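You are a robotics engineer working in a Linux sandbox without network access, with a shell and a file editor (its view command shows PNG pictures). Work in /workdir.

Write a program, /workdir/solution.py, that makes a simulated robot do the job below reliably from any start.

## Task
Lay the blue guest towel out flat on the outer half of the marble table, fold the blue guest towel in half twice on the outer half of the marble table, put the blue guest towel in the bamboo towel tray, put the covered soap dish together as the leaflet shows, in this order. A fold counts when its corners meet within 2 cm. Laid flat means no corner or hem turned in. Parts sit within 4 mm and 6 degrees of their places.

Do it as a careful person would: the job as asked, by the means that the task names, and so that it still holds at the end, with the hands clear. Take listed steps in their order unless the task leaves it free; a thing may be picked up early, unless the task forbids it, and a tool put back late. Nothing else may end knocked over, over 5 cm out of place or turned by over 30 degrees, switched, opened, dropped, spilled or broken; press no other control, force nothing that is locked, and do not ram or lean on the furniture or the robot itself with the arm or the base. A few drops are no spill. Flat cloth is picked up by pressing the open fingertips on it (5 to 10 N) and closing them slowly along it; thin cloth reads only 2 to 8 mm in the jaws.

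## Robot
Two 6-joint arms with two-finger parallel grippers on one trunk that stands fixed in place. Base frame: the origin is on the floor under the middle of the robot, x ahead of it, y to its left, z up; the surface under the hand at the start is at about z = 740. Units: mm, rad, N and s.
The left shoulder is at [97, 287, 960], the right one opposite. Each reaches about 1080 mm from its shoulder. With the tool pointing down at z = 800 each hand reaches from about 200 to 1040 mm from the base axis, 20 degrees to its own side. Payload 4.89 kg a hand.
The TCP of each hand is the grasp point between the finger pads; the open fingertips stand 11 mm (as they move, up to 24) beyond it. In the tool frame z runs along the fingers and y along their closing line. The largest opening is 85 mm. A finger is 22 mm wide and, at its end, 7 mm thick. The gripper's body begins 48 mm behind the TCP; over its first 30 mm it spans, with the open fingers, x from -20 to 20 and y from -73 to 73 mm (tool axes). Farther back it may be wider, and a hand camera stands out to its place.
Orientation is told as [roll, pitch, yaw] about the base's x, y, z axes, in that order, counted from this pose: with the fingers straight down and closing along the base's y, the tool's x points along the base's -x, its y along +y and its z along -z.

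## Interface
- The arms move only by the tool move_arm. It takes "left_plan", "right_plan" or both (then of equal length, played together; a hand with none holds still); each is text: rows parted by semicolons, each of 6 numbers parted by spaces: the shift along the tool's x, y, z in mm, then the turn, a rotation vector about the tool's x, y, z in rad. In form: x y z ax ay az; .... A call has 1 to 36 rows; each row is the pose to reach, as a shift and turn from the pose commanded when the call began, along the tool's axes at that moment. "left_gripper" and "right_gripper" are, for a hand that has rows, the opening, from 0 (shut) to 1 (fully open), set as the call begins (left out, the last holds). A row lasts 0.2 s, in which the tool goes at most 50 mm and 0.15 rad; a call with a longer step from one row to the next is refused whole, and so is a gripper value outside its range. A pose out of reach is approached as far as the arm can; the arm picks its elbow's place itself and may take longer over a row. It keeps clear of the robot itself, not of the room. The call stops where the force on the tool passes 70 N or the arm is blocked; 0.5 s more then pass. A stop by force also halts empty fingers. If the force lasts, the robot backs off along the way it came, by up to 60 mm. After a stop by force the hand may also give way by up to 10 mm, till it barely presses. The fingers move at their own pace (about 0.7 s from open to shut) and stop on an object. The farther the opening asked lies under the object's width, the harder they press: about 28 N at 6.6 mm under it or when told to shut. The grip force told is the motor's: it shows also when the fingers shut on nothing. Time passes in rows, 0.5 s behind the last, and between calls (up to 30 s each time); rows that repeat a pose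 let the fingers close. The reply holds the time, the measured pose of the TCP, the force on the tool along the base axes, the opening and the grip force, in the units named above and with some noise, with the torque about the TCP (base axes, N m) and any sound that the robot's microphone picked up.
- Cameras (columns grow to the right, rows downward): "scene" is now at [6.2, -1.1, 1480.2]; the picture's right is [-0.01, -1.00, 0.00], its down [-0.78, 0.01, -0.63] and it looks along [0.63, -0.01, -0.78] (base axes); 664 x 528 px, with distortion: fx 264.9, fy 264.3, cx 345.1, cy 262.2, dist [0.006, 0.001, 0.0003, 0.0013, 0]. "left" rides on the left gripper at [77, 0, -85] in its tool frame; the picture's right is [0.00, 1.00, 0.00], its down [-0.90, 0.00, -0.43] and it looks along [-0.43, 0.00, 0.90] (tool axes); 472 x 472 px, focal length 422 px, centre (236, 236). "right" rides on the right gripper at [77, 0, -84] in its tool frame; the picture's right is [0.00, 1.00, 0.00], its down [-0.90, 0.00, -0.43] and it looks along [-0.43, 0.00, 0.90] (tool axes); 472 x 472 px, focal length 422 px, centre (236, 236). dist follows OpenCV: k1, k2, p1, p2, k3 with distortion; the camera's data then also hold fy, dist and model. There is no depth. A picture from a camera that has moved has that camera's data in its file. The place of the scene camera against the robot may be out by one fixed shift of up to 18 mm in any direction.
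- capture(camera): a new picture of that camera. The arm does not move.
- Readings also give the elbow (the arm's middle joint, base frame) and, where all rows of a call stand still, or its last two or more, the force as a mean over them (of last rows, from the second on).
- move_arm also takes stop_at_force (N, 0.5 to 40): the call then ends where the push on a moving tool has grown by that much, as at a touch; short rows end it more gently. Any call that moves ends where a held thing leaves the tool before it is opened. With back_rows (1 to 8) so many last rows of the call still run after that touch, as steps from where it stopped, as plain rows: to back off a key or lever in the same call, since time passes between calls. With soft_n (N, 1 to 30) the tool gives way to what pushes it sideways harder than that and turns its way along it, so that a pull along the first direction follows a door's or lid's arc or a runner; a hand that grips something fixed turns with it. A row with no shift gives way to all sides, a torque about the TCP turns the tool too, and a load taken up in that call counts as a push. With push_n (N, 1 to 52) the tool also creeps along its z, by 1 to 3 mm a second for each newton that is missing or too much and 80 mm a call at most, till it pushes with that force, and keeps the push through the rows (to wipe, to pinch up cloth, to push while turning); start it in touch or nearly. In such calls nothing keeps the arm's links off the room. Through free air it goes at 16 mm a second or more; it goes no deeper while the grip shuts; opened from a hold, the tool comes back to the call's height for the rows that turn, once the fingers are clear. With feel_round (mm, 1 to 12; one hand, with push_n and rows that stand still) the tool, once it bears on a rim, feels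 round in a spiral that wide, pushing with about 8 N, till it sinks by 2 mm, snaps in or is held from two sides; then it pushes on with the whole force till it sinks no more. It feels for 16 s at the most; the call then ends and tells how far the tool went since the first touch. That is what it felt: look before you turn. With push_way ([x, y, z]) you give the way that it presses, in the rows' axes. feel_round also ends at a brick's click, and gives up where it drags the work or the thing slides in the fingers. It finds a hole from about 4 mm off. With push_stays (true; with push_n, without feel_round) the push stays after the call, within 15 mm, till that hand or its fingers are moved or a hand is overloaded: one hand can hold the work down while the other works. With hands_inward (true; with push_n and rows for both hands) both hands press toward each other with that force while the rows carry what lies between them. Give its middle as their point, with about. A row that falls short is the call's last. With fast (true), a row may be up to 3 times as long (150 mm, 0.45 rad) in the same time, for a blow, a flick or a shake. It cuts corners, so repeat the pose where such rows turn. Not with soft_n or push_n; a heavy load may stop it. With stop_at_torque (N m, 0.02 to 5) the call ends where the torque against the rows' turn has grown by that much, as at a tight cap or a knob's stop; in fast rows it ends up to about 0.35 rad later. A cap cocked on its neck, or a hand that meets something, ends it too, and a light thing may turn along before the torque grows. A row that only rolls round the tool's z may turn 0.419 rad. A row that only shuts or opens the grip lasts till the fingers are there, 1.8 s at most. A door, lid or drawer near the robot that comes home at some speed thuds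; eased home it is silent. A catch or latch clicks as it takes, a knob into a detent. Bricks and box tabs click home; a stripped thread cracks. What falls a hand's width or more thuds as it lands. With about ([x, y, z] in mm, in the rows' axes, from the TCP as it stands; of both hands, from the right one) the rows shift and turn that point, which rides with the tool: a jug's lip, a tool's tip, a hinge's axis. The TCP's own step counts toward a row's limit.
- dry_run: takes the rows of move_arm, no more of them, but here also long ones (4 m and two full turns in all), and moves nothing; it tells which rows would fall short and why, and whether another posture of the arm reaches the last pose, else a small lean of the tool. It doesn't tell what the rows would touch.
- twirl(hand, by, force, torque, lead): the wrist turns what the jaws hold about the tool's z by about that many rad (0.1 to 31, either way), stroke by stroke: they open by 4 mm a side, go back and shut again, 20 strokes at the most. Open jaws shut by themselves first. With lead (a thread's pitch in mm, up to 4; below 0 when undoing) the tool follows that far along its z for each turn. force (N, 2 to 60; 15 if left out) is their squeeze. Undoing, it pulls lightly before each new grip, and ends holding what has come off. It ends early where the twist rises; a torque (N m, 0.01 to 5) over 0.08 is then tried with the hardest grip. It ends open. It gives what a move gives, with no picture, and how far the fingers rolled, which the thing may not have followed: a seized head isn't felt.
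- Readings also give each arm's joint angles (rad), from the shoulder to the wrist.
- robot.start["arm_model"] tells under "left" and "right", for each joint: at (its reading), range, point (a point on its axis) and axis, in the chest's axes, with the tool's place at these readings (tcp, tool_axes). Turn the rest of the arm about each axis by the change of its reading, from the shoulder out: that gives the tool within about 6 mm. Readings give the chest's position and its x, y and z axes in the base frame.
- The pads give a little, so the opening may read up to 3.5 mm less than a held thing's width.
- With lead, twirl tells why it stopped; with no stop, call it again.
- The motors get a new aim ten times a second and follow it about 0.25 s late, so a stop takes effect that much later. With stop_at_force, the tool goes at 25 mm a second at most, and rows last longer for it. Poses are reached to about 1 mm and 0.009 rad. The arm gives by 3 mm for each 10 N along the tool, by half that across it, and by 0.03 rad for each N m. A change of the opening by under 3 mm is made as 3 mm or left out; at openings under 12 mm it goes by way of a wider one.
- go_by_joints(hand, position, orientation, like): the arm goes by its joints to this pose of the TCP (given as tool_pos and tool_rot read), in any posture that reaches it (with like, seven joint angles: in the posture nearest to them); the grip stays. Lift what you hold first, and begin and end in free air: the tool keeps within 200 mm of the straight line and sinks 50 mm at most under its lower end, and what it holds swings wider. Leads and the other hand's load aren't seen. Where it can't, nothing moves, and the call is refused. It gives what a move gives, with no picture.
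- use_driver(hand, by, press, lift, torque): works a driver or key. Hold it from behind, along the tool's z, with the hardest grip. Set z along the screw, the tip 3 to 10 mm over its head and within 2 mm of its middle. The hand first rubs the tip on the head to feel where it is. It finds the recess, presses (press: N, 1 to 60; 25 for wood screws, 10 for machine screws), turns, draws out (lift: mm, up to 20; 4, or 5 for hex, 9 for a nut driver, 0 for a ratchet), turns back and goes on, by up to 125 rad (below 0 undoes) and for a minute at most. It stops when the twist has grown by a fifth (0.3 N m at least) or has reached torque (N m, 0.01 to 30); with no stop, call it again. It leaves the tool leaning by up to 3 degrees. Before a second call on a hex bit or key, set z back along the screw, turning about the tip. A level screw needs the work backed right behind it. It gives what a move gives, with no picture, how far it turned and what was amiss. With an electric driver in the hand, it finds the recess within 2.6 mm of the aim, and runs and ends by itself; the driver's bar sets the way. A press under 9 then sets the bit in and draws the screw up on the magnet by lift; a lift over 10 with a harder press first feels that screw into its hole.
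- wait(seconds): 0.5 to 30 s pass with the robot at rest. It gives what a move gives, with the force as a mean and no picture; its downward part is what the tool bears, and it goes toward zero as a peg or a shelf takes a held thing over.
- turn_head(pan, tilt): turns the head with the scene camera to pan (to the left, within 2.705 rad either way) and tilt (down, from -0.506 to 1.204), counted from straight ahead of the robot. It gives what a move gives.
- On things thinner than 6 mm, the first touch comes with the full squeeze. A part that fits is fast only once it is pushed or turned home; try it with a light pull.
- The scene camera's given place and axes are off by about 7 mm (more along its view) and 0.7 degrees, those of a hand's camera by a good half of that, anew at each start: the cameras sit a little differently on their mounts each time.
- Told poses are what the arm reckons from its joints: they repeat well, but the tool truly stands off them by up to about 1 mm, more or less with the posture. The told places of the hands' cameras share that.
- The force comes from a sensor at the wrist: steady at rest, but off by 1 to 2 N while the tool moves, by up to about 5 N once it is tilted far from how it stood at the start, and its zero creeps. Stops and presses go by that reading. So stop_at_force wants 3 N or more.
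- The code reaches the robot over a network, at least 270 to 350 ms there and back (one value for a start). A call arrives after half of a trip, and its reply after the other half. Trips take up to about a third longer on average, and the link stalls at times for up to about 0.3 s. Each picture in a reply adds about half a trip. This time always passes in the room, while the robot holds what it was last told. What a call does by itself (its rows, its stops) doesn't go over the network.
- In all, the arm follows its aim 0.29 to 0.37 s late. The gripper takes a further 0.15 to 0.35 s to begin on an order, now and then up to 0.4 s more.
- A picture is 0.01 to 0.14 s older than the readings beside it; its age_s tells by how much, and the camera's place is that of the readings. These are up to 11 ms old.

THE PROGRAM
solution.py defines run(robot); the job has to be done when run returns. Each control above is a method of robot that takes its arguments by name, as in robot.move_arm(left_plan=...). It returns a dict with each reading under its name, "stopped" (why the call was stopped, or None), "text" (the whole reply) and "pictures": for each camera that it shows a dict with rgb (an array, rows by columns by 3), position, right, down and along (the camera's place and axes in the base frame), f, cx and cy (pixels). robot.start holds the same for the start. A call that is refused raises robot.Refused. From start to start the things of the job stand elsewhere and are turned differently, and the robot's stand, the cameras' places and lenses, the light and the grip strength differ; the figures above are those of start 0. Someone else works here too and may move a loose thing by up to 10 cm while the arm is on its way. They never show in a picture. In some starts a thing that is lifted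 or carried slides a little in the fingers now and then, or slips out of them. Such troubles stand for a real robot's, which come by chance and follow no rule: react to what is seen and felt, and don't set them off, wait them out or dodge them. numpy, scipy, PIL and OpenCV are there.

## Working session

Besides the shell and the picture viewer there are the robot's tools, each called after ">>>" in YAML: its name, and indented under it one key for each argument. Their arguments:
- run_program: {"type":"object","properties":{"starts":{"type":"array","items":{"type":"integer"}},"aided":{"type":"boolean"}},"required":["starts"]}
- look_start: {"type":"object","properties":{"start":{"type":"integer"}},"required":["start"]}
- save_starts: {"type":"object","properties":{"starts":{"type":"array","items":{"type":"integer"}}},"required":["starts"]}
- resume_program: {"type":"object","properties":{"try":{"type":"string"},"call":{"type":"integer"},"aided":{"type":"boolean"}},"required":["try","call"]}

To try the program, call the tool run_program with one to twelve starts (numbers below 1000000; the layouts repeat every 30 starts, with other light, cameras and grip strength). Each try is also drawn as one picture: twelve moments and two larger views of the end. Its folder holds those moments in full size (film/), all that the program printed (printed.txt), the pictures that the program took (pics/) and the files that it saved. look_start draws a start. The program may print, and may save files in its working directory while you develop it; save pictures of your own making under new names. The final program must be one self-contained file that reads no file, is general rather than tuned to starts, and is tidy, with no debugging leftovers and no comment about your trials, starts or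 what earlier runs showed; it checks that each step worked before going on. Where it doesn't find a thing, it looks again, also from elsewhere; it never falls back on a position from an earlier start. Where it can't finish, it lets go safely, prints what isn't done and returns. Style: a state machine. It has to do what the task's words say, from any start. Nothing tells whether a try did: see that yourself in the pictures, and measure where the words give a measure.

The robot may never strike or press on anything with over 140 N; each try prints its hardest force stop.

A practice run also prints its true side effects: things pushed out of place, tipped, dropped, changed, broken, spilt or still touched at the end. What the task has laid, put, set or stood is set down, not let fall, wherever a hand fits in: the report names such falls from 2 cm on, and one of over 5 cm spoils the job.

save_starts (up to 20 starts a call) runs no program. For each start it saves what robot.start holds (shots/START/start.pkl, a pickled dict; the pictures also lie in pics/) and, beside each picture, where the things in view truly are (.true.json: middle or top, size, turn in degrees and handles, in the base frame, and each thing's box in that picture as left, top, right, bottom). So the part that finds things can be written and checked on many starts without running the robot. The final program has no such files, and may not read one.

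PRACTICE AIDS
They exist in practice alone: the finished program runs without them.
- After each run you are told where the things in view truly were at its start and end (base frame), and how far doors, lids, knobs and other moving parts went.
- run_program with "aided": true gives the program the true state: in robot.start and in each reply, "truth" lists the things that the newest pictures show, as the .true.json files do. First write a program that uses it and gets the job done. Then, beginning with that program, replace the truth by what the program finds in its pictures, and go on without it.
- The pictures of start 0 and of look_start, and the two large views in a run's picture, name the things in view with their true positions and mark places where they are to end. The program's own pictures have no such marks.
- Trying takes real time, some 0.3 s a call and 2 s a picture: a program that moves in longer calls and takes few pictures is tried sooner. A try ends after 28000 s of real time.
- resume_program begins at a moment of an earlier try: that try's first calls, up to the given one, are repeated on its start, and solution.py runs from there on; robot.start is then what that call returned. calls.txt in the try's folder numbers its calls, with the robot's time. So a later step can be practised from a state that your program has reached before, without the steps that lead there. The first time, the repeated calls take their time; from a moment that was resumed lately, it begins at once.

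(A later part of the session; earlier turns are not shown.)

>>> run_program:
  starts: [0,1,3,4,12,25,5,8,11,21,26,29]
  aided: true

```text
start 0: the program ran to its end; ended at 167 s after 75 calls; force stops 0; side effects: none; picture: runs/011_start0/film.png
truly, at the start (base frame, mm): blue guest towel middle [611.0, -11.0, 762.0], its own corners [[713.0, -77.0, 743.0], [600.0, -56.0, 743.0], [502.0, -104.0, 759.0], [613.0, 149.0, 748.0]], 29% lying open; outer half of the marble table top [613.0, 0.0, 740.0], turned 90.0 degrees; tray top [527.0, -401.0, 746.0], turned -90.0 degrees; bamboo drain grid middle [512.0, 440.0, 755.0], turned -120.0 degrees; lavender guest soap middle [429.0, 292.0, 757.0], turned -98.0 degrees; lavender guest soap middle [515.0, 263.0, 759.0], turned 147.0 degrees; china soap dish cover middle [744.0, 455.0, 786.0], turned -105.0 degrees; china soap dish middle [620.0, 355.0, 758.0], turned -90.0 degrees; soap board middle [608.0, 355.0, 744.0], turned -90.0 degrees; bamboo towel tray middle [527.0, -401.0, 754.0], turned -90.0 degrees
truly, at the end (base frame, mm): blue guest towel middle [516.0, -408.0, 759.0], its own corners [[595.0, -305.0, 749.0], [574.0, -294.0, 753.0], [560.0, -286.0, 758.0], [575.0, -306.0, 769.0]], 26% lying open; outer half of the marble table top [613.0, 0.0, 740.0], turned 90.0 degrees; tray top [525.0, -401.0, 746.0], turned -90.0 degrees; bamboo drain grid middle [512.0, 440.0, 755.0], turned -120.0 degrees; lavender guest soap middle [429.0, 292.0, 757.0], turned -98.0 degrees; lavender guest soap middle [515.0, 263.0, 759.0], turned 147.0 degrees; china soap dish cover middle [744.0, 455.0, 786.0], turned -105.0 degrees; bamboo towel tray middle [525.0, -401.0, 754.0], turned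 -90.0 degrees; china soap dish middle [620.0, 355.0, 758.0], turned -90.0 degrees; soap board middle [608.0, 355.0, 744.0], turned -90.0 degrees
Not done: put the soap dish together

start 1: the program ran to its end; ended at 195 s after 90 calls; force stops 0; side effects: none; picture: runs/011_start1/film.png
truly, at the start (base frame, mm): blue guest towel middle [704.0, 136.0, 760.0], its own corners [[785.0, 35.0, 744.0], [682.0, 96.0, 743.0], [574.0, 87.0, 779.0], [751.0, 292.0, 747.0]], 32% lying open; outer half of the marble table top [663.0, 150.0, 740.0], turned 90.0 degrees; tray top [595.0, -162.0, 746.0], turned -98.0 degrees; bamboo drain grid middle [553.0, 595.0, 755.0], turned 134.0 degrees; lavender guest soap middle [493.0, 479.0, 759.0], turned -157.0 degrees; lavender guest soap middle [578.0, 455.0, 759.0], turned -93.0 degrees; china soap dish cover middle [783.0, 505.0, 787.0], turned -90.0 degrees; bamboo towel tray middle [595.0, -162.0, 754.0], turned -98.0 degrees; soap board middle [658.0, 505.0, 744.0], turned -90.0 degrees; china soap dish middle [670.0, 505.0, 758.0], turned -90.0 degrees
truly, at the end (base frame, mm): blue guest towel middle [590.0, -163.0, 758.0], its own corners [[676.0, -69.0, 749.0], [643.0, -38.0, 749.0], [673.0, -74.0, 755.0], [671.0, -75.0, 768.0]], 28% lying open; outer half of the marble table top [663.0, 150.0, 740.0], turned 90.0 degrees; tray top [596.0, -163.0, 746.0], turned -98.0 degrees; bamboo drain grid middle [553.0, 595.0, 755.0], turned 134.0 degrees; lavender guest soap middle [493.0, 479.0, 759.0], turned -157.0 degrees; lavender guest soap middle [578.0, 455.0, 759.0], turned -93.0 degrees; china soap dish cover middle [783.0, 505.0, 787.0], turned -90.0 degrees; bamboo towel tray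 middle [596.0, -163.0, 754.0], turned -98.0 degrees; china soap dish middle [670.0, 505.0, 758.0], turned -90.0 degrees; soap board middle [658.0, 505.0, 744.0], turned -90.0 degrees
Not done: put the soap dish together

start 3: the program ran to its end; ended at 194 s after 91 calls; force stops 0; side effects: none; picture: runs/011_start3/film.png
truly, at the start (base frame, mm): blue guest towel middle [493.0, 239.0, 760.0], its own corners [[583.0, 142.0, 743.0], [472.0, 199.0, 743.0], [368.0, 186.0, 777.0], [546.0, 397.0, 749.0]], 31% lying open; outer half of the marble table top [513.0, 200.0, 740.0], turned 90.0 degrees; tray top [444.0, -179.0, 746.0], turned -89.0 degrees; lavender guest soap middle [329.0, 451.0, 756.0], turned -164.0 degrees; lavender guest soap middle [371.0, 533.0, 759.0], turned -166.0 degrees; china soap dish cover middle [633.0, 555.0, 787.0], turned -90.0 degrees; china soap dish middle [520.0, 555.0, 758.0], turned -90.0 degrees; soap board middle [508.0, 555.0, 744.0], turned -90.0 degrees; soap dish leaflet middle [792.0, 217.0, 873.0], turned -107.0 degrees; bamboo towel tray middle [444.0, -179.0, 754.0], turned -89.0 degrees
truly, at the end (base frame, mm): blue guest towel middle [445.0, -170.0, 758.0], its own corners [[506.0, -62.0, 749.0], [509.0, -54.0, 756.0], [495.0, -55.0, 761.0], [515.0, -75.0, 768.0]], 27% lying open; outer half of the marble table top [513.0, 200.0, 740.0], turned 90.0 degrees; tray top [445.0, -180.0, 746.0], turned -90.0 degrees; bamboo drain grid middle [343.0, 658.0, 755.0], turned -70.0 degrees; lavender guest soap middle [329.0, 451.0, 756.0], turned -164.0 degrees; lavender guest soap middle [371.0, 533.0, 759.0], turned -166.0 degrees; china soap dish cover middle [633.0, 555.0, 787.0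], turned -90.0 degrees; bamboo towel tray middle [445.0, -180.0, 754.0], turned -90.0 degrees; china soap dish middle [520.0, 555.0, 758.0], turned -90.0 degrees; soap board middle [508.0, 555.0, 744.0], turned -90.0 degrees
Not done: put the soap dish together

start 4: the program ran to its end; ended at 197 s after 91 calls; force stops 0; side effects: none; picture: runs/011_start4/film.png
truly, at the start (base frame, mm): blue guest towel middle [607.0, 2.0, 762.0], its own corners [[706.0, -71.0, 743.0], [595.0, -28.0, 743.0], [503.0, -64.0, 778.0], [642.0, 167.0, 746.0]], 29% lying open; outer half of the marble table top [613.0, 50.0, 740.0], turned 90.0 degrees; tray top [547.0, -306.0, 746.0], turned -89.0 degrees; bamboo drain grid middle [533.0, 346.0, 755.0], turned -91.0 degrees; lavender guest soap middle [427.0, 380.0, 757.0], turned 127.0 degrees; lavender guest soap middle [718.0, 331.0, 759.0], turned 85.0 degrees; china soap dish cover middle [759.0, 468.0, 787.0], turned 151.0 degrees; china soap dish middle [620.0, 405.0, 758.0], turned -90.0 degrees; soap board middle [608.0, 405.0, 744.0], turned -90.0 degrees; bamboo towel tray middle [547.0, -306.0, 754.0], turned -89.0 degrees
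truly, at the end (base frame, mm): blue guest towel middle [544.0, -310.0, 759.0], its own corners [[627.0, -219.0, 750.0], [614.0, -200.0, 750.0], [592.0, -191.0, 753.0], [595.0, -207.0, 768.0]], 28% lying open; outer half of the marble table top [613.0, 50.0, 740.0], turned 90.0 degrees; tray top [548.0, -305.0, 746.0], turned -89.0 degrees; bamboo drain grid middle [533.0, 346.0, 755.0], turned -91.0 degrees; lavender guest soap middle [427.0, 380.0, 757.0], turned 127.0 degrees; lavender guest soap middle [718.0, 331.0, 759.0], turned 85.0 degrees; china soap dish cover middle [759.0, 468.0, 787.0], turned 151.0 degrees; bamboo towel tray middle [548.0, -305.0, 754.0], turned -89.0 degrees; china soap dish middle [620.0, 405.0, 758.0], turned -90.0 degrees; soap board middle [608.0, 405.0, 744.0], turned -90.0 degrees
Not done: put the soap dish together

start 12: the program ran to its end; ended at 160 s after 76 calls; force stops 0; side effects: none; picture: runs/011_start12/film.png
truly, at the start (base frame, mm): blue guest towel middle [613.0, 166.0, 759.0], its own corners [[716.0, 85.0, 743.0], [602.0, 119.0, 742.0], [474.0, 94.0, 763.0], [625.0, 328.0, 746.0]], 33% lying open; outer half of the marble table top [613.0, 100.0, 740.0], turned 90.0 degrees; tray top [537.0, -306.0, 746.0], turned -91.0 degrees; bamboo drain grid middle [488.0, 559.0, 758.0], turned -15.0 degrees; lavender guest soap middle [471.0, 371.0, 759.0], turned 85.0 degrees; lavender guest soap middle [443.0, 462.0, 759.0], turned -7.0 degrees; china soap dish cover middle [766.0, 551.0, 785.0], turned 36.0 degrees; china soap dish middle [620.0, 455.0, 758.0], turned -90.0 degrees; soap board middle [608.0, 455.0, 744.0], turned -90.0 degrees; soap dish leaflet middle [909.0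, 142.0, 873.0], turned -86.0 degrees; bamboo towel tray middle [537.0, -306.0, 754.0], turned -91.0 degrees
truly, at the end (base frame, mm): blue guest towel middle [534.0, -313.0, 759.0], its own corners [[615.0, -214.0, 749.0], [596.0, -201.0, 753.0], [587.0, -193.0, 757.0], [591.0, -211.0, 769.0]], 27% lying open; outer half of the marble table top [613.0, 100.0, 740.0], turned 90.0 degrees; tray top [537.0, -305.0, 746.0], turned -91.0 degrees; bamboo drain grid middle [488.0, 559.0, 758.0], turned -15.0 degrees; lavender guest soap middle [471.0, 371.0, 759.0], turned 85.0 degrees; lavender guest soap middle [443.0, 462.0, 759.0], turned -7.0 degrees; china soap dish cover middle [766.0, 551.0, 785.0], turned 36.0 degrees; bamboo towel tray middle [537.0, -305.0, 754.0], turned -91.0 degrees; china soap dish middle [620.0, 455.0, 758.0], turned -90.0 degrees; soap board middle [608.0, 455.0, 744.0], turned -90.0 degrees
Not done: put the soap dish together

start 25: the program ran to its end; ended at 185 s after 88 calls; force stops 0; side effects: none; picture: runs/011_start25/film.png
truly, at the start (base frame, mm): blue guest towel middle [716.0, 62.0, 761.0], its own corners [[812.0, -18.0, 743.0], [706.0, 21.0, 743.0], [590.0, -9.0, 773.0], [727.0, 218.0, 747.0]], 31% lying open; outer half of the marble table top [713.0, 0.0, 740.0], turned 90.0 degrees; tray top [646.0, -409.0, 746.0], turned -89.0 degrees; bamboo drain grid middle [584.0, 451.0, 755.0], turned -144.0 degrees; lavender guest soap middle [840.0, 317.0, 759.0], turned 96.0 degrees; lavender guest soap middle [582.0, 293.0, 759.0], turned -152.0 degrees; china soap dish cover middle [863.0, 438.0, 785.0], turned 17.0 degrees; china soap dish middle [720.0, 355.0, 758.0], turned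 -90.0 degrees; soap board middle [708.0, 355.0, 744.0], turned -90.0 degrees; bamboo towel tray middle [646.0, -409.0, 754.0], turned -89.0 degrees
truly, at the end (base frame, mm): blue guest towel middle [640.0, -417.0, 759.0], its own corners [[714.0, -310.0, 749.0], [700.0, -306.0, 756.0], [687.0, -298.0, 759.0], [697.0, -315.0, 766.0]], 27% lying open; outer half of the marble table top [713.0, 0.0, 740.0], turned 90.0 degrees; tray top [647.0, -409.0, 746.0], turned -88.0 degrees; bamboo drain grid middle [584.0, 451.0, 755.0], turned -144.0 degrees; lavender guest soap middle [840.0, 317.0, 759.0], turned 96.0 degrees; lavender guest soap middle [582.0, 293.0, 759.0], turned -152.0 degrees; china soap dish cover middle [863.0, 438.0, 785.0], turned 17.0 degrees; bamboo towel tray middle [647.0, -409.0, 754.0], turned -88.0 degrees; china soap dish middle [720.0, 355.0, 758.0], turned -90.0 degrees; soap board middle [708.0, 355.0, 744.0], turned -90.0 degrees
Not done: put the soap dish together

start 5: the program ran to its end; ended at 212 s after 127 calls; force stops 0; side effects: gs soap a is still touched; picture: runs/011_start5/film.png
truly, at the start (base frame, mm): blue guest towel middle [536.0, 144.0, 759.0], its own corners [[632.0, 55.0, 743.0], [519.0, 100.0, 743.0], [409.0, 86.0, 786.0], [563.0, 300.0, 747.0]], 32% lying open; outer half of the marble table top [563.0, 100.0, 740.0], turned 90.0 degrees; tray top [481.0, -254.0, 746.0], turned -88.0 degrees; bamboo drain grid middle [404.0, 487.0, 759.0], turned 55.0 degrees; lavender guest soap middle [463.0, 357.0, 758.0], turned -44.0 degrees; lavender guest soap middle [623.0, 350.0, 756.0], turned 175.0 degrees; china soap dish cover middle [738.0, 530.0, 784.0], turned 143.0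 degrees; china soap dish middle [570.0, 455.0, 758.0], turned -90.0 degrees; soap board middle [558.0, 455.0, 744.0], turned -90.0 degrees; bamboo towel tray middle [481.0, -254.0, 754.0], turned -88.0 degrees
truly, at the end (base frame, mm): blue guest towel middle [536.0, 144.0, 759.0], its own corners [[632.0, 55.0, 743.0], [519.0, 100.0, 743.0], [409.0, 86.0, 786.0], [563.0, 300.0, 747.0]], 32% lying open; tray top [481.0, -254.0, 746.0], turned -88.0 degrees; bamboo drain grid middle [572.0, 455.0, 767.0], turned 90.0 degrees; lavender guest soap middle [465.0, 356.0, 758.0], turned -47.0 degrees; lavender guest soap middle [623.0, 349.0, 756.0], turned 175.0 degrees; china soap dish cover middle [738.0, 530.0, 784.0], turned 143.0 degrees; soap board middle [558.0, 455.0, 744.0], turned -90.0 degrees; china soap dish middle [570.0, 455.0, 758.0], turned -90.0 degrees; bamboo towel tray middle [481.0, -254.0, 754.0], turned -88.0 degrees; soap dish leaflet middle [881.0, 175.0, 873.0], turned -89.0 degrees
Not done: put the soap dish together

start 8: the program ran to its end; ended at 190 s after 121 calls; force stops 0; side effects: none; picture: runs/011_start8/film.png
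truly, at the start (base frame, mm): blue guest towel middle [642.0, 87.0, 758.0], its own corners [[737.0, -3.0, 743.0], [626.0, 43.0, 743.0], [477.0, 54.0, 764.0], [673.0, 255.0, 747.0]], 36% lying open; tray top [598.0, -330.0, 746.0], turned -90.0 degrees; bamboo drain grid middle [523.0, 496.0, 758.0], turned -164.0 degrees; lavender guest soap middle [530.0, 384.0, 759.0], turned -152.0 degrees; lavender guest soap middle [769.0, 312.0, 759.0], turned 31.0 degrees; china soap dish cover middle [808.0, 489.0, 786.0], turned 30.0 degrees; china soap dish middle [670.0, 405.0, 758.0], turned -90.0 degrees; soap board middle [658.0, 405.0, 744.0], turned -90.0 degrees; bamboo towel tray middle [598.0, -330.0, 754.0], turned -90.0 degrees
truly, at the end (base frame, mm): blue guest towel middle [642.0, 87.0, 758.0], its own corners [[737.0, -3.0, 743.0], [626.0, 43.0, 743.0], [477.0, 54.0, 764.0], [673.0, 255.0, 747.0]], 36% lying open; tray top [598.0, -330.0, 746.0], turned -90.0 degrees; bamboo drain grid middle [672.0, 405.0, 767.0], turned -90.0 degrees; lavender guest soap middle [671.0, 429.0, 789.0], turned -180.0 degrees; lavender guest soap middle [671.0, 381.0, 789.0], turned 0.0 degrees; china soap dish cover middle [808.0, 489.0, 786.0], turned 30.0 degrees; bamboo towel tray middle [598.0, -330.0, 754.0], turned -90.0 degrees
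Interrupted: stopped in row 9 (left hand): the held thing left the tool; the commanded pose is now the measured one
Interrupted: stopped in row 10 (left hand): the held thing left the tool; the commanded pose is now the measured one
Giving up: could not find the second soap
Not done: put the soap dish together

start 11: the program ran to its end; ended at 201 s after 127 calls; force stops 0; side effects: none; picture: runs/011_start11/film.png
truly, at the start (base frame, mm): blue guest towel middle [548.0, 130.0, 758.0], its own corners [[655.0, 51.0, 746.0], [538.0, 81.0, 743.0], [414.0, 53.0, 768.0], [547.0, 288.0, 747.0]], 33% lying open; outer half of the marble table top [563.0, 150.0, 740.0], turned 90.0 degrees; tray top [496.0, -232.0, 746.0], turned -91.0 degrees; bamboo drain grid middle [412.0, 586.0, 755.0], turned -180.0 degrees; lavender guest soap middle [377.0, 405.0, 756.0], turned -73.0 degrees; lavender guest soap middle [443.0, 499.0, 759.0], turned 159.0 degrees; china soap dish cover middle [683.0, 505.0, 787.0], turned -90.0 degrees; soap dish leaflet middle [800.0, 154.0, 873.0], turned -73.0 degrees; china soap dish middle [570.0, 505.0, 758.0], turned -90.0 degrees; soap board middle [558.0, 505.0, 744.0], turned -90.0 degrees; bamboo towel tray middle [496.0, -232.0, 754.0], turned -91.0 degrees
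truly, at the end (base frame, mm): blue guest towel middle [548.0, 130.0, 758.0], its own corners [[655.0, 51.0, 746.0], [538.0, 81.0, 743.0], [414.0, 53.0, 768.0], [547.0, 288.0, 747.0]], 33% lying open; tray top [496.0, -232.0, 746.0], turned -91.0 degrees; bamboo drain grid middle [572.0, 505.0, 767.0], turned -90.0 degrees; lavender guest soap middle [376.0, 406.0, 756.0], turned -74.0 degrees; lavender guest soap middle [572.0, 529.0, 789.0], turned 180.0 degrees; china soap dish cover middle [683.0, 505.0, 787.0], turned -90.0 degrees; china soap dish middle [570.0, 505.0, 758.0], turned -90.0 degrees; soap board middle [558.0, 505.0, 744.0], turned -90.0 degrees; bamboo towel tray middle [496.0, -232.0, 754.0], turned -91.0 degrees; soap dish leaflet middle [800.0, 154.0, 873.0], turned -73.0 degrees
Not done: put the soap dish together

start 21: the program ran to its end; ended at 77 s after 50 calls; force stops 0; side effects: none; picture: runs/011_start21/film.png
truly, at the start (base frame, mm): blue guest towel middle [614.0, 179.0, 763.0], its own corners [[708.0, 96.0, 743.0], [595.0, 139.0, 743.0], [509.0, 91.0, 747.0], [631.0, 321.0, 755.0]], 24% lying open; tray top [548.0, -180.0, 746.0], turned -90.0 degrees; bamboo drain grid middle [521.0, 624.0, 755.0], turned -73.0 degrees; lavender guest soap middle [427.0, 582.0, 757.0], turned 55.0 degrees; lavender guest soap middle [711.0, 449.0, 757.0], turned -58.0 degrees; china soap dish cover middle [742.0, 640.0, 787.0], turned 70.0 degrees; china soap dish middle [620.0, 555.0, 758.0], turned -90.0 degrees; soap board middle [608.0, 555.0, 744.0], turned -90.0 degrees; bamboo towel tray middle [548.0, -180.0, 754.0], turned -90.0 degrees
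truly, at the end (base frame, mm): blue guest towel middle [614.0, 179.0, 763.0], its own corners [[708.0, 96.0, 743.0], [595.0, 139.0, 743.0], [509.0, 91.0, 747.0], [631.0, 321.0, 755.0]], 24% lying open; tray top [548.0, -180.0, 746.0], turned -90.0 degrees; bamboo drain grid middle [521.0, 624.0, 755.0], turned -73.0 degrees; lavender guest soap middle [711.0, 449.0, 757.0], turned -58.0 degrees; china soap dish cover middle [742.0, 640.0, 787.0], turned 70.0 degrees; china soap dish middle [620.0, 555.0, 758.0], turned -90.0 degrees; soap board middle [608.0, 555.0, 744.0], turned -90.0 degrees; bamboo towel tray middle [548.0, -180.0, 754.0], turned -90.0 degrees; soap dish leaflet middle [915.0, 305.0, 873.0], turned -97.0 degrees
Giving up: could not find the soap dish
Not done: put the soap dish together

start 26: the program ran to its end; ended at 82 s after 53 calls; force stops 0; side effects: none; picture: runs/011_start26/film.png
truly, at the start (base frame, mm): blue guest towel middle [506.0, 39.0, 761.0], its own corners [[603.0, -35.0, 743.0], [497.0, 3.0, 743.0], [374.0, -34.0, 747.0], [518.0, 199.0, 747.0]], 32% lying open; outer half of the marble table top [513.0, 50.0, 740.0], turned 90.0 degrees; tray top [438.0, -273.0, 746.0], turned -88.0 degrees; bamboo drain grid middle [413.0, 506.0, 758.0], turned -3.0 degrees; lavender guest soap middle [347.0, 334.0, 759.0], turned 91.0 degrees; lavender guest soap middle [441.0, 322.0, 759.0], turned -82.0 degrees; china soap dish cover middle [682.0, 491.0, 785.0], turned -168.0 degrees; china soap dish middle [520.0, 405.0, 758.0], turned -90.0 degrees; soap dish leaflet middle [782.0, 57.0, 873.0], turned -72.0 degrees; soap board middle [508.0, 405.0, 744.0], turned -90.0 degrees; bamboo towel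 tray middle [438.0, -273.0, 754.0], turned -88.0 degrees
truly, at the end (base frame, mm): blue guest towel middle [506.0, 39.0, 761.0], its own corners [[603.0, -35.0, 743.0], [497.0, 3.0, 743.0], [374.0, -34.0, 747.0], [518.0, 199.0, 747.0]], 32% lying open; outer half of the marble table top [513.0, 50.0, 740.0], turned 90.0 degrees; tray top [438.0, -273.0, 746.0], turned -88.0 degrees; bamboo drain grid middle [522.0, 405.0, 767.0], turned -90.0 degrees; lavender guest soap middle [522.0, 428.0, 789.0], turned -180.0 degrees; lavender guest soap middle [441.0, 322.0, 759.0], turned -82.0 degrees; china soap dish cover middle [682.0, 491.0, 785.0], turned -168.0 degrees; china soap dish middle [520.0, 405.0, 758.0], turned -90.0 degrees; soap board middle [508.0, 405.0, 744.0], turned -90.0 degrees; bamboo towel tray middle [438.0, -273.0, 754.0], turned -88.0 degrees
Interrupted: the left hand fell short
Interrupted: the left hand fell short
Interrupted: the left hand fell short
Interrupted: the left hand fell short
Interrupted: the left hand fell short
Interrupted: the left hand fell short
Interrupted: the left hand fell short
Interrupted: the left hand fell short
Giving up: could not find the first soap
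Not done: put the soap dish together

start 29: the program ran to its end; ended at 212 s after 127 calls; force stops 0; side effects: none; picture: runs/011_start29/film.png
truly, at the start (base frame, mm): blue guest towel middle [704.0, -4.0, 760.0], its own corners [[803.0, -79.0, 743.0], [696.0, -45.0, 743.0], [600.0, -83.0, 780.0], [720.0, 162.0, 747.0]], 30% lying open; outer half of the marble table top [713.0, 50.0, 740.0], turned 90.0 degrees; tray top [630.0, -346.0, 746.0], turned -89.0 degrees; bamboo drain grid middle [580.0, 495.0, 759.0], turned -160.0 degrees; lavender guest soap middle [623.0, 254.0, 751.0], turned 104.0 degrees; lavender guest soap middle [631.0, 342.0, 759.0], turned 8.0 degrees; china soap dish cover middle [851.0, 478.0, 785.0], turned 99.0 degrees; china soap dish middle [720.0, 405.0, 758.0], turned -90.0 degrees; soap board middle [708.0, 405.0, 744.0], turned -90.0 degrees; bamboo towel tray middle [630.0, -346.0, 754.0], turned -89.0 degrees
truly, at the end (base frame, mm): blue guest towel middle [704.0, -4.0, 760.0], its own corners [[803.0, -79.0, 743.0], [696.0, -45.0, 743.0], [600.0, -83.0, 780.0], [720.0, 162.0, 747.0]], 30% lying open; outer half of the marble table top [713.0, 50.0, 740.0], turned 90.0 degrees; tray top [630.0, -346.0, 746.0], turned -89.0 degrees; bamboo drain grid middle [722.0, 405.0, 767.0], turned -90.0 degrees; lavender guest soap middle [721.0, 429.0, 789.0], turned -180.0 degrees; lavender guest soap middle [633.0, 340.0, 759.0], turned 7.0 degrees; soap board middle [708.0, 405.0, 744.0], turned -90.0 degrees; china soap dish middle [720.0, 405.0, 758.0], turned -90.0 degrees; bamboo towel tray middle [630.0, -346.0, 754.0], turned -89.0 degrees; soap dish leaflet middle [969.0, 49.0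, 873.0], turned -85.0 degrees
Not done: put the soap dish together
```

```bash
cd /workdir; for s in 0 1; do echo == $s; cut -c1-200 runs/011_start$s/log.txt; done
```

```text
== 0
start 0
survey (call 0)
    1   2.9 10 l [ 399.9  330.5 1249.5] F[0 0 0] w85.3 | r [ 399.7  -89.9 1249.8] F[0 0 0] w85.3  
      towel [[713, -77, 743], [600, -56, 743], [502, -104, 759], [613, 149, 748]] 0.29
find_surroundings (call 3)
    4   6.3  6 l [ 483.1  322.6 1250.6] F[0 0 0] w85.3 | r [ 482.8 -296.1 1251.1] F[0 0 0] w85.3  
    front 398 limit 238
make_room (call 6)
    7   9.9  7 r [ 493.8 -440.7 1040.3] F[0 0 1] w85.3  
    fit TRAY [ 526.5 -401.8  753. ] yaw 90.3 tilt 0.0 q 1.00 d [-0.6 -0.8  0. ]
    9  13.3  9 r [ 528.3 -549.2  778.4] F[0 0 1] w30.4  
   10  15.1  1 r [ 528.2 -549.   778.2] F[0 1 1] w6.1  
   11  17.0  4 r [ 527.1 -629.1  778.3] F[0 2 1] w6.1  
   12  18.6  1 r [ 527.2 -629.3  778.4] F[0 0 0] w30.0  
   13  20.2  3 r [ 527.8 -629.   823.8] F[0 0 0] w30.0  
make_room (call 13)
   14  21.6  2 r [ 527.8 -629.2  900.6] F[0 0 0] w30.0  
   15  23.7  5 r [ 493.8 -521.6 1040.5] F[0 0 0] w85.3  
    fit TRAY [ 525.4 -483.3  753. ] yaw 90.3 tilt 0.0 q 0.92 d [-1.4  0.3  0. ]
inspect_towel (call 16)
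   17  27.3 10 l [ 554.1  110.1 1171.6] F[0 1 0] w85.3 | r [ 554.2 -170.5 1169.9] F[0 0 0] w85.3  
    whole True area 0.279 flaw inf  [(array([615.8, 147.8, 747.7]), np.float32(0.31)), (array([ 501.9, -103.9,  753.8]), np.float32(0.27))]
lay_out (call 19)
   20  33.6 21 l [614.3 131.  909.3] F[0 0 0] w85.3 | r [508.5 -88.2 910.2] F[0 0 1] w85.3  
   23  36.5  4 l [614.  132.7 769.3] F[0 0 0] w52.5 | r [509.3 -88.7 769.6] F[1 0 1] w52.5  
   24  38.1  3 l [614.  132.7 763.9] F[-1  1  4] w52.5 | r [509.  -88.7 764.4] F[0 0 5] w52.5 push_n 
   25  44.3  2 l [614.5 131.6 767.1] F[-1 -2  8] w5.7 | r [510.2 -87.7 767.5] F[1 2 7] w3.1 push_n 
   26  48.8 17 l [ 557.5  101.6 1171. ] F[ 0  0 -1] w5.7 | r [ 467.3 -102.  1171. ] F[0 0 0] w2.7  
   27  50.7  8 l [ 563.6  115.2 1170.7] F[ 0 -2  0] w6.1 | r [ 461.5 -115.8 1171.1] F[1 2 0] w2.7 stop_at_force stopped in row 6 (left hand): the force on the tool changed by as much as was asked; the
   28  58.9 36 l [687.1 170.7 774.1] F[0 0 0] w5.7 | r [438.3 167.8 772.7] F[0 0 3] w2.7  
   29  61.5  1 l [687.  170.6 773.6] F[0 0 0] w45.6 | r [438.  167.7 771.8] F[0 0 0] w45.1  
   30  63.2  3 l [686.8 170.4 818.7] F[0 0 0] w45.6 | r [438.3 168.  816.7] F[0 0 0] w45.1  
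inspect_towel (call 30)
   31  64.7  2 l [687.2 170.5 880.5] F[ 0  0 -1] w45.6 | r [438.5 168.3 879. ] F[0 0 0] w45.1  
   32  67.9 11 r [ 553.1 -172.5 1170.8] F[0 1 0] w85.3  
   33  70.7  9 l [ 553.8  110.9 1171.7] F[ 0  1 -1] w85.3 | r [ 553.6 -172.6 1170.9] F[0 1 0] w85.3  
      towel [[725, -234, 743], [431, -234, 747], [419, 201, 743], [710, 204, 744]] 1.0
    whole True area 0.974 flaw 7.9 [284.8 437.2 291.3 435.7] [(array([615.8, 147.8, 747.7]), np.float32(0.31)), (array([ 501.9, -103.9,  753.8]), np.float32(0.27))]
fold_lengthwise (call 35)
   36  75.4 13 l [ 568.1  196.2 1037. ] F[0 0 0] w85.3 | r [ 578.7 -227.1 1037.4] F[0 0 1] w85.3  
   39  78.9  7 l [570.3 170.1 768.6] F[0 0 0] w52.5 | r [ 580.3 -201.3  768.3] F[1 0 0] w52.1  
   40  80.5  3 l [570.8 170.1 763.6] F[-1  1  7] w52.7 | r [ 580.6 -201.3  763.9] F[0 0 8] w52.5 push_n 
   41  86.8  2 l [569.7 169.9 767.8] F[-1  1  6] w6.3 | r [ 580.1 -201.1  767.8] F[-1  0  6] w4.4 push_n 
   42  93.4 28 l [451.5 157.  775.7] F[0 0 1] w5.7 | r [ 451.1 -216.9  776. ] F[0 0 3] w4.4  
   43  95.3  1 l [451.5 157.  776.1] F[0 0 0] w36.3 | r [ 451.  -216.9  775.8] F[0 0 0] w36.3  
   44  96.9  3 l [451.6 156.7 820.9] F[0 0 0] w36.3 | r [ 450.5 -216.9  819.9] F[0 0 0] w36.3  
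   45  99.4  4 l [505.6 153.1 938.7] F[-1  0  0] w85.3 | r [ 505.2 -215.   938.1] F[0 1 0] w85.3  
      towel [[587, -252, 748], [576, -244, 743], [547, 188, 743], [588, 183, 743]] 0.5
    ends [(array([513.8, 189.7, 740. ]), 146.0), (array([ 512.8, -252.5,  740. ]), 150.0)]
check_strip (call 47)
fold_across (call 47)
   48 105.4 19 l [ 468.3  299.4 1019.6] F[0 0 0] w85.3 | r [513.7 -23.8 886.6] F[0 0 0] w70.3  
   49 107.2  4 r [514.2 -24.  766.4] F[1 0 2] w70.3  
   50 108.9  3 r [514.6 -24.3 764.1] F[1 0 4] w70.3 push_n 
   51 113.4  2 r [514.8 -24.6 770.8] F[0 0 8] w10.5 push_n 
   52 121.6 36 r [ 532.4 -167.5  782.6] F[0 1 4] w9.7  
   53 123.4  1 r [ 532.3 -167.2  781.1] F[0 0 1] w44.7  
   54 125.1  3 r [ 532.2 -167.2  825.6] F[0 0 0] w44.7  
   55 127.1  5 r [565.1 -87.4 977.8] F[0 1 0] w84.8  
      towel [[643, 6, 743], [606, 37, 743], [598, 45, 746], [609, 32, 758]] 0.28
    stack 236.6 178.1 True
check_stack (call 56)
stow (call 56)
   57 129.9  6 r [ 535.8 -169.9  770. ] F[1 1 1] w70.8  
   58 131.6  3 r [ 536.  -170.   767.3] F[0 0 2] w70.8 push_n 
   59 133.2  3 r [ 536.2 -169.4  765.1] F[0 0 4] w71.2 push_n 
   60 136.6  2 r [ 536.9 -169.4  774.4] F[ 1  2 11] w14.5 push_n 
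   61 144.8 36 r [ 524.  -566.3  792. ] F[0 1 3] w10.5  
   62 146.5  1 r [ 523.9 -567.3  790.9] F[0 1 1] w45.1  
   63 148.1  3 r [ 524.4 -566.6  836.2] F[0 1 0] w45.1  
   64 150.1  5 r [ 557.5 -482.3  984.8] F[0 1 0] w85.3  
      towel [[595, -386, 749], [575, -375, 753], [561, -368, 758], [575, -387, 769]] 0.26
    stack 236.7 160.6 True
check_tray (call 65)
return_tray (call 65)
   66 152.5  4 r [ 493.5 -522.4 1040. ] F[1 0 1] w85.3  
    fit TRAY [ 526.4 -483.1  753.2] yaw 90.3 tilt 0.1 q 0.89 d [ 0.2 -0.9  0.2]
   68 155.8  9 r [ 528.6 -630.2  778.9] F[1 0 1] w30.0  
   69 157.6  1 r [ 528.5 -629.9  779. ] F[1 2 1] w6.1  
   70 159.4  4 r [ 527.4 -548.8  779. ] F[-1 -2  1] w6.1  
   71 161.0  1 r [ 527.5 -548.2  779. ] F[0 0 1] w30.0  
   72 162.7  3 r [ 527.5 -548.1  823.3] F[0 1 0] w30.0  
return_tray (call 72)
   73 164.1  2 r [ 527.1 -547.8  900.2] F[1 1 0] w30.0  
   74 166.1  5 r [ 493.7 -440.7 1040.4] F[1 0 1] w85.3  
      towel [[595, -305, 749], [574, -294, 753], [560, -286, 758], [575, -306, 769]] 0.26
    fit TRAY [ 525.8 -401.8  753.1] yaw 90.3 tilt 0.0 q 1.00 d [-0.7 -0.   0.2]
finish (call 75)
!! Not done: put the soap dish together
wall 566
== 1
start 1
survey (call 0)
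    1   2.2  7 l [ 399.9  329.8 1250.2] F[0 0 0] w85.2 | r [ 399.8  -90.6 1250.6] F[0 0 0] w85.2  
      towel [[785, 35, 744], [682, 96, 743], [574, 87, 779], [751, 292, 747]] 0.32
find_surroundings (call 3)
    4   5.6  6 l [ 531.1  471.9 1249.6] F[ 0  0 -1] w85.2 | r [ 531.9 -148.5 1249. ] F[0 0 0] w85.2  
    front 446 limit 408
make_room (call 6)
    7   9.0  6 r [ 561.1 -202.5 1039.9] F[0 0 0] w85.2  
    fit TRAY [ 594.8 -163.2  752.9] yaw 81.9 tilt 0.1 q 1.00 d [ 0.5 -0.  -0. ]
    9  12.4  9 r [ 573.5 -307.1  778.5] F[0 0 0] w30.0  
   10  13.9  1 r [ 573.4 -307.1  778.5] F[-1  1  2] w6.0  
   11  16.3  7 r [ 574.3 -468.3  778.5] F[1 2 0] w6.0  
   12  17.9  1 r [ 573.2 -468.6  778.5] F[0 0 0] w30.0  
   13  19.4  3 r [ 574.  -468.3  823.5] F[ 1  0 -1] w30.0  
make_room (call 13)
   14  20.8  2 r [ 574.1 -468.4  900.1] F[0 0 0] w30.0  
   15  22.7  5 r [ 562.4 -363.  1040.2] F[0 0 0] w85.2  
    fit TRAY [ 594.6 -324.6  753. ] yaw 82.1 tilt 0.1 q 0.99 d [-0.5  0.  -0. ]
inspect_towel (call 16)
   17  26.3 10 l [ 603.   280.9 1170.7] F[0 0 0] w85.2 | r [ 600.2   -0.6 1171.4] F[0 0 0] w85.2  
    whole True area 0.299 flaw inf  [(array([749.7, 288.8, 749.4]), np.float32(0.3)), (array([577.9,  83.4, 767.7]), np.float32(0.32))]
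lay_out (call 19)
   20  32.2 19 l [743.5 276.4 909.7] F[1 1 0] w85.2 | r [587.3  97.1 910.2] F[0 0 0] w85.2  
   23  35.2  4 l [743.7 274.1 769.1] F[0 0 0] w52.5 | r [587.4  97.  769.7] F[0 0 0] w52.5  
   24  36.8  3 l [743.8 274.2 763.2] F[-1  1  4] w52.8 | r [587.3  97.4 763.6] F[0 0 5] w52.8 push_n 
   25  39.6  2 l [743.9 273.2 766.2] F[-1 -2  8] w4.5 | r [587.8  98.6 767.4] F[1 1 7] w3.6 push_n 
   26  43.7 16 l [ 633.3  253.5 1169.9] F[-1  0 -1] w4.5 | r [ 489.8   84.  1170.4] F[0 0 0] w2.7  
   27  45.8  8 l [ 644.1  265.4 1171.1] F[-2 -1 -1] w4.5 | r [ 479.2   70.9 1170.3] F[1 2 0] w2.7 stop_at_force stopped in row 6 (right hand): the force on the tool changed by as much as was asked; th
   28  53.9 36 l [736.9 341.3 772.6] F[0 0 0] w4.5 | r [484.  339.2 773.9] F[1 0 1] w2.7  
   29  56.3  1 l [736.8 341.2 772.7] F[0 0 0] w44.7 | r [484.2 339.3 773.7] F[0 0 0] w45.3  
   30  57.9  3 l [736.9 341.6 817.5] F[ 0 -1  0] w44.7 | r [484.3 339.6 818.4] F[0 0 0] w45.3  
inspect_towel (call 30)
   31  59.5  2 l [736.8 340.6 879.2] F[-1  0  0] w44.7 | r [484.2 339.3 881. ] F[ 0 -1  0] w45.3  
   32  62.6 11 r [ 601.6   -3.1 1171.7] F[ 0 -1  0] w85.2  
   33  65.4  9 l [ 601.6  281.7 1171.4] F[0 0 0] w84.9 | r [ 601.5   -2.3 1171.3] F[ 0 -1  0] w85.2  
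      towel [[742, -31, 743], [450, -4, 748], [473, 386, 743], [760, 365, 745]] 0.89
    whole True area 0.871 flaw 5.7 [283.7 394.6 291.2 389.6] [(array([738.2, -30.8, 746.5]), np.float32(0.29)), (array([448.8,  -2.3, 746.7]), np.float32(0.31))]
lay_out (call 35)
   36  69.8 11 l [727.7 -19.  908.7] F[0 1 0] w84.9 | r [461.    7.6 909.8] F[0 0 0] w85.2  
   39  72.8  4 l [728.7 -17.8 769.8] F[0 1 1] w51.9 | r [462.3   8.1 769.5] F[0 0 0] w51.9  
   40  74.4  3 l [728.5 -18.  762.9] F[0 1 4] w51.9 | r [462.7   8.  763.9] F[0 0 4] w51.9 push_n 
   41  77.9  2 l [726.  -18.3 766.5] F[-8  2  6] w3.3 | r [465.2   8.7 767.5] F[ 6 -1  7] w3.3 push_n 
   42  82.4 13 l [ 672.3  159.2 1170.7] F[0 0 0] w3.3 | r [ 450.9  179.4 1170.1] F[0 0 0] w2.7  
   43  84.7  8 l [ 696.6  156.6 1170.3] F[-3  1  0] w3.3 | r [ 428.2  181.9 1170.8] F[3 0 0] w2.7 stop_at_force stopped in row 7 (left hand): the force on the tool changed by as much as was asked; the
   44  92.0 32 l [746.2 -93.8 774.1] F[-3  0  4] w3.3 | r [476.9 -95.9 773.3] F[3 0 1] w2.7  
   45  95.8  1 l [746.3 -93.2 774. ] F[-1  0  1] w45.3 | r [476.5 -95.2 772.2] F[0 0 0] w45.3  
   46  97.4  3 l [745.9 -93.  817.9] F[-1  1  0] w45.6 | r [476.5 -95.3 817.2] F[0 0 0] w45.3  
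inspect_towel (call 46)
   47  98.7  2 l [745.2 -93.3 879.8] F[0 0 0] w45.6 | r [476.6 -95.4 879.9] F[1 0 0] w45.3  
   48 102.1 12 l [ 601.6  281.5 1171.4] F[-2  0  0] w85.2  
   49 104.9  9 l [ 601.8  281.2 1171.6] F[-1  0  0] w85.2 | r [ 600.9   -2.6 1170.8] F[0 0 0] w85.2  
      towel [[759, -134, 744], [475, -127, 752], [484, 306, 743], [779, 297, 743]] 1.0
    whole True area 0.967 flaw 6.6 [294.5 429.6 288.5 436.3] [(array([738.2, -30.8, 746.5]), np.float32(0.29)), (array([448.8,  -2.3, 746.7]), np.float32(0.31))]
fold_lengthwise (call 51)
   52 109.7 13 l [ 632.   294.  1036.9] F[-1  0  0] w85.2 | r [ 616.2 -128.1 1036.6] F[0 1 0] w85.2  
   55 113.1  7 l [635.1 268.3 768.4] F[0 0 0] w52.5 | r [ 624.1 -101.3  768.6] F[0 0 0] w52.5  
   56 114.6  3 l [635.6 268.2 763. ] F[-1  0  6] w52.8 | r [ 624.1 -101.4  764. ] F[-1  0  8] w52.8 push_n 
   57 117.8  2 l [635.4 268.8 767. ] F[-2  1  7] w5.7 | r [ 623.9 -100.9  767.5] F[-1  1  8] w5.1 push_n 
   58 124.3 28 l [498.9 325.6 776.1] F[0 0 2] w4.5 | r [499.2 -48.1 775.2] F[0 0 1] w4.5  
   59 126.2  1 l [498.8 325.5 774.7] F[-1  0  0] w36.3 | r [499.3 -48.2 775.3] F[0 0 0] w36.3  
   60 127.7  3 l [499.  325.5 819.5] F[ 0  1 -1] w36.3 | r [499.7 -48.2 820.5] F[0 0 0] w36.3  
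   61 129.6  4 l [553.4 323.2 937.8] F[-1  1 -1] w85.2 | r [553.7 -44.4 938.2] F[0 0 0] w85.2  
      towel [[626, -82, 748], [623, -81, 743], [628, 359, 743], [635, 354, 753]] 0.51
    ends [(array([560.4, 359.9, 740. ]), 151.0), (array([557.9, -83.4, 740. ]), 148.0)]
check_strip (call 63)
fold_across (call 63)
   64 135.7 19 l [ 515.7  468.4 1020. ] F[0 0 0] w85.2 | r [558.7 145.8 886.9] F[ 0 -1  0] w69.9  
   65 137.4  4 r [558.7 146.1 767.2] F[0 0 1] w70.5  
   66 139.0  3 r [558.7 146.  763. ] F[ 0 -1  5] w70.5 push_n 
   67 143.2  2 r [559.1 146.2 770.1] F[1 1 8] w14.4 push_n 
   68 151.4 36 r [580.2   1.1 781.8] F[0 0 3] w14.1  
   69 153.2  1 r [580.3   0.8 781. ] F[ 0 -1  1] w44.7  
   70 154.8  3 r [580.5   1.1 825.9] F[0 0 0] w44.7  
   71 156.7  5 r [612.9  81.1 977.3] F[ 0 -1  0] w84.9  
      towel [[652, 187, 743], [604, 179, 742], [656, 189, 748], [658, 192, 757]] 0.27
    stack 233.0 171.0 True
check_stack (call 72)
stow (call 72)
   73 159.4  6 r [585.5  -5.6 769.9] F[0 0 2] w69.9  
   74 160.9  3 r [585.9  -5.  766.1] F[ 0 -1  4] w69.9 push_n 
   75 164.6  2 r [586.2  -5.9 775.3] F[ 0 -1 10] w12.0 push_n 
   76 172.7 35 r [ 582.9 -401.   791. ] F[0 0 2] w9.6  
   77 174.4  1 r [ 582.9 -401.1  789.8] F[0 0 0] w45.6  
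   78 176.1  3 r [ 583.6 -400.8  834.9] F[ 1  0 -1] w45.6  
   79 178.1  5 r [ 627.3 -323.2  983.8] F[0 0 0] w85.2  
      towel [[674, -229, 749], [641, -198, 749], [671, -234, 755], [670, -235, 768]] 0.28
    stack 244.9 160.4 True
check_tray (call 80)
return_tray (call 80)
   81 180.4  4 r [ 563.2 -364.2 1039.7] F[0 0 0] w85.2  
    fit TRAY [ 594.6 -324.6  752.9] yaw 82.1 tilt 0.1 q 0.99 d [ 0. -0. -0.]
   83 183.7  9 r [ 574.7 -469.5  778.2] F[0 0 0] w30.3  
   84 185.2  1 r [ 574.7 -469.3  778.4] F[0 1 0] w6.0  
   85 187.8  7 r [ 574.3 -308.8  778.5] F[ 0 -3  2] w6.0  
   86 189.3  1 r [ 574.3 -308.4  778.5] F[ 0 -1  0] w30.0  
   87 190.9  3 r [ 574.6 -308.4  823.2] F[0 0 0] w30.0  
return_tray (call 87)
   88 192.3  2 r [ 574.2 -308.3  899.8] F[0 0 0] w30.0  
   89 194.2  5 r [ 562.3 -202.7 1040.3] F[0 0 0] w85.2  
      towel [[676, -69, 749], [643, -38, 749], [673, -74, 755], [671, -75, 768]] 0.28
    fit TRAY [ 595.3 -164.4  752.9] yaw 81.7 tilt 0.1 q 1.00 d [-0.6 -0.7 -0.1]
finish (call 90)
!! Not done: put the soap dish together
wall 637
```

```bash
cd /workdir; for s in 3 4 12 25; do echo == $s; grep -v '^  [ 0-9][ 0-9][0-9] ' runs/011_start$s/log.txt | cut -c1-200; done
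```

```text
== 3
start 3
survey (call 0)
      towel [[583, 142, 743], [472, 199, 743], [368, 186, 777], [546, 397, 749]] 0.31
find_surroundings (call 3)
    front 300 limit 430
make_room (call 6)
    fit TRAY [ 443.1 -179.3  753. ] yaw 90.5 tilt 0.0 q 1.00 d [ 0.7 -0.1  0. ]
make_room (call 13)
    fit TRAY [ 443.6 -291.1  753. ] yaw 90.4 tilt 0.0 q 0.97 d [-0.7 -0.6  0. ]
inspect_towel (call 16)
    whole True area 0.297 flaw inf  [(array([545.3, 396.6, 746.5]), np.float32(0.28)), (array([369. , 185.1, 763. ]), np.float32(0.37))]
lay_out (call 19)
inspect_towel (call 30)
      towel [[589, -14, 743], [296, 22, 747], [328, 409, 743], [611, 385, 743]] 0.89
    whole True area 0.872 flaw 6.1 [282.9 398.6 291.8 385.4] [(array([584.8, -13.4, 746.5]), np.float32(0.29)), (array([305.8,  19.6, 746.5]), np.float32(0.32))]
lay_out (call 35)
inspect_towel (call 46)
      towel [[607, -98, 743], [321, -98, 752], [307, 326, 743], [599, 340, 743]] 0.99
    whole True area 0.969 flaw 7.3 [291.8 436.9 284.9 427.7] [(array([584.8, -13.4, 746.5]), np.float32(0.29)), (array([305.8,  19.6, 746.5]), np.float32(0.32))]
fold_lengthwise (call 51)
      towel [[464, -64, 748], [479, -57, 743], [440, 378, 743], [484, 369, 743]] 0.51
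    ends [(array([410. , 379.2, 740. ]), 146.0), (array([405.5, -63. , 740. ]), 147.0)]
check_strip (call 63)
fold_across (call 63)
      towel [[506, 141, 747], [502, 148, 743], [479, 154, 742], [502, 210, 744]] 0.24
    stack 223.0 160.5 True
check_stack (call 72)
stow (call 72)
      towel [[506, -172, 749], [509, -165, 756], [495, -165, 761], [515, -185, 768]] 0.27
    stack 229.4 156.4 True
check_tray (call 81)
return_tray (call 81)
    fit TRAY [ 444.1 -291.1  753. ] yaw 90.4 tilt 0.1 q 0.98 d [ 0.  -0.5 -0. ]
return_tray (call 88)
      towel [[506, -62, 749], [509, -54, 756], [495, -55, 761], [515, -75, 768]] 0.27
    fit TRAY [ 443.7 -180.6  753. ] yaw 90.3 tilt 0.0 q 1.00 d [-0.7 -0.7 -0. ]
finish (call 91)
!! Not done: put the soap dish together
wall 608
== 4
start 4
survey (call 0)
      towel [[706, -71, 743], [595, -28, 743], [503, -64, 778], [642, 167, 746]] 0.29
find_surroundings (call 3)
    front 396 limit 294
make_room (call 6)
    fit TRAY [ 545.9 -305.5  752.9] yaw 90.8 tilt 0.0 q 1.00 d [ 0.3 -0.1 -0.1]
make_room (call 13)
    fit TRAY [ 546.6 -427.7  752.9] yaw 90.5 tilt 0.0 q 1.00 d [-0.5 -0.8 -0.1]
inspect_towel (call 16)
    whole True area 0.274 flaw inf  [(array([639.8, 164.6, 749. ]), np.float32(0.32)), (array([500.3, -63.2, 777.1]), np.float32(0.31))]
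lay_out (call 19)
inspect_towel (call 30)
      towel [[718, -139, 743], [426, -130, 751], [423, 270, 743], [714, 252, 743]] 0.9
    whole True area 0.878 flaw 7.9 [289.5 384.7 290.1 399.3] [(array([ 714.3, -136.5,  746.5]), np.float32(0.3)), (array([ 426.9, -129. ,  751.4]), np.float32(0.32))]
lay_out (call 35)
inspect_towel (call 46)
      towel [[705, -247, 743], [422, -243, 751], [417, 191, 743], [712, 187, 743]] 1.0
    whole True area 0.968 flaw 8.7 [292.4 428.1 281.3 434.1] [(array([ 714.3, -136.5,  746.5]), np.float32(0.3)), (array([ 426.9, -129. ,  751.4]), np.float32(0.32))]
fold_lengthwise (call 51)
      towel [[579, -193, 743], [505, -187, 743], [533, 247, 743], [576, 244, 743]] 0.5
    ends [(array([504.5, 247.1, 740. ]), 145.0), (array([ 508. , -195.8,  740. ]), 142.0)]
check_strip (call 63)
fold_across (call 63)
      towel [[627, 55, 747], [612, 79, 747], [598, 92, 743], [603, 80, 757]] 0.28
    stack 230.1 167.5 True
check_stack (call 72)
stow (call 72)
      towel [[626, -342, 750], [614, -323, 750], [591, -314, 753], [594, -330, 768]] 0.28
    stack 231.1 173.2 True
check_tray (call 81)
return_tray (call 81)
    fit TRAY [ 547.  -427.3  752.9] yaw 90.6 tilt 0.0 q 1.00 d [ 0.5 -0.4  0. ]
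return_tray (call 88)
      towel [[627, -219, 750], [614, -200, 750], [592, -191, 753], [595, -207, 768]] 0.28
    fit TRAY [ 547.3 -304.9  753. ] yaw 90.5 tilt 0.0 q 1.00 d [ 0.9 -1.5  0.1]
finish (call 91)
!! Not done: put the soap dish together
wall 678
== 12
start 12
survey (call 0)
      towel [[716, 85, 743], [602, 119, 742], [474, 94, 763], [625, 328, 746]] 0.33
find_surroundings (call 3)
    front 396 limit 347
make_room (call 6)
    fit TRAY [ 535.4 -306.4  752.9] yaw 89.1 tilt 0.0 q 1.00 d [ 0.2  0.1 -0.1]
make_room (call 13)
    fit TRAY [ 536.7 -373.9  752.9] yaw 88.9 tilt 0.1 q 1.00 d [-0.2 -1.2 -0.1]
inspect_towel (call 16)
    whole True area 0.316 flaw inf  [(array([624.2, 326.2, 746.5]), np.float32(0.29)), (array([474.5,  96.2, 760.9]), np.float32(0.33))]
lay_out (call 19)
inspect_towel (call 31)
      towel [[733, -118, 743], [438, -130, 747], [416, 311, 743], [702, 319, 743]] 1.0
    whole True area 0.974 flaw 9.3 [284.8 433.7 292.2 441.9] [(array([624.2, 326.2, 746.5]), np.float32(0.29)), (array([474.5,  96.2, 760.9]), np.float32(0.33))]
fold_lengthwise (call 36)
      towel [[584, -144, 748], [576, -140, 743], [578, 301, 743], [584, 295, 751]] 0.51
    ends [(array([510.3, 300.5, 740. ]), 150.0), (array([ 510.8, -145.1,  740. ]), 147.0)]
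check_strip (call 48)
fold_across (call 48)
      towel [[622, 118, 743], [597, 139, 743], [595, 147, 745], [606, 132, 758]] 0.27
    stack 236.0 159.0 True
check_stack (call 57)
stow (call 57)
      towel [[616, -282, 749], [597, -268, 753], [587, -261, 757], [592, -278, 769]] 0.27
    stack 235.0 159.0 True
check_tray (call 66)
return_tray (call 66)
    fit TRAY [ 536.8 -373.9  752.8] yaw 88.9 tilt 0.1 q 1.00 d [ 0.1 -0.2 -0.1]
return_tray (call 73)
      towel [[615, -214, 749], [596, -201, 753], [587, -193, 757], [591, -211, 769]] 0.27
    fit TRAY [ 535.6 -306.2  752.8] yaw 89.0 tilt 0.1 q 0.99 d [ 0.5 -0.1 -0.1]
finish (call 76)
!! Not done: put the soap dish together
wall 537
== 25
start 25
survey (call 0)
      towel [[812, -18, 743], [706, 21, 743], [590, -9, 773], [727, 218, 747]] 0.31
find_surroundings (call 3)
    front 493 limit 260
make_room (call 6)
    fit TRAY [ 645.2 -410.5  753. ] yaw 91.2 tilt 0.0 q 1.00 d [-0.9  1.2  0. ]
make_room (call 13)
    fit TRAY [ 647.1 -462.   753. ] yaw 91.6 tilt 0.0 q 1.00 d [ 0.6 -0.7  0. ]
inspect_towel (call 16)
    whole True area 0.302 flaw inf  [(array([725.5, 215.8, 748.9]), np.float32(0.29)), (array([591. , -11. , 767.4]), np.float32(0.33))]
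lay_out (call 19)
inspect_towel (call 30)
      towel [[829, -174, 743], [535, -192, 746], [508, 241, 744], [796, 247, 743]] 0.98
    whole True area 0.954 flaw 7.3 [290.8 418.5 291.9 432.7] [(array([ 825.7, -170.7,  746.5]), np.float32(0.29)), (array([ 537.7, -191.7,  746.5]), np.float32(0.31))]
lay_out (call 35)
inspect_towel (call 43)
      towel [[820, -182, 743], [537, -198, 747], [506, 236, 743], [796, 247, 743]] 0.99
    whole True area 0.968 flaw 9.8 [292.7 426.7 279.1 433.8] [(array([ 825.7, -170.7,  746.5]), np.float32(0.29)), (array([ 537.7, -191.7,  746.5]), np.float32(0.31))]
fold_lengthwise (call 48)
      towel [[687, -225, 746], [674, -223, 743], [678, 211, 743], [683, 205, 747]] 0.51
    ends [(array([609.5, 213.1, 740. ]), 150.0), (array([ 611. , -228.8,  740. ]), 151.0)]
check_strip (call 60)
fold_across (call 60)
      towel [[734, 26, 743], [706, 53, 747], [699, 59, 746], [711, 46, 755]] 0.28
    stack 234.1 167.9 True
check_stack (call 69)
stow (call 69)
      towel [[716, -362, 749], [702, -358, 756], [689, -350, 759], [699, -367, 766]] 0.27
    stack 231.8 156.8 True
check_tray (call 78)
return_tray (call 78)
    fit TRAY [ 647. -462.  753.] yaw 91.6 tilt 0.0 q 1.00 d [0.  0.1 0. ]
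return_tray (call 85)
      towel [[714, -310, 749], [700, -306, 756], [687, -298, 759], [697, -315, 766]] 0.27
    fit TRAY [ 645.7 -409.8  753. ] yaw 91.8 tilt 0.0 q 1.00 d [-0.2  0.7 -0. ]
finish (call 88)
!! Not done: put the soap dish together
wall 613
```

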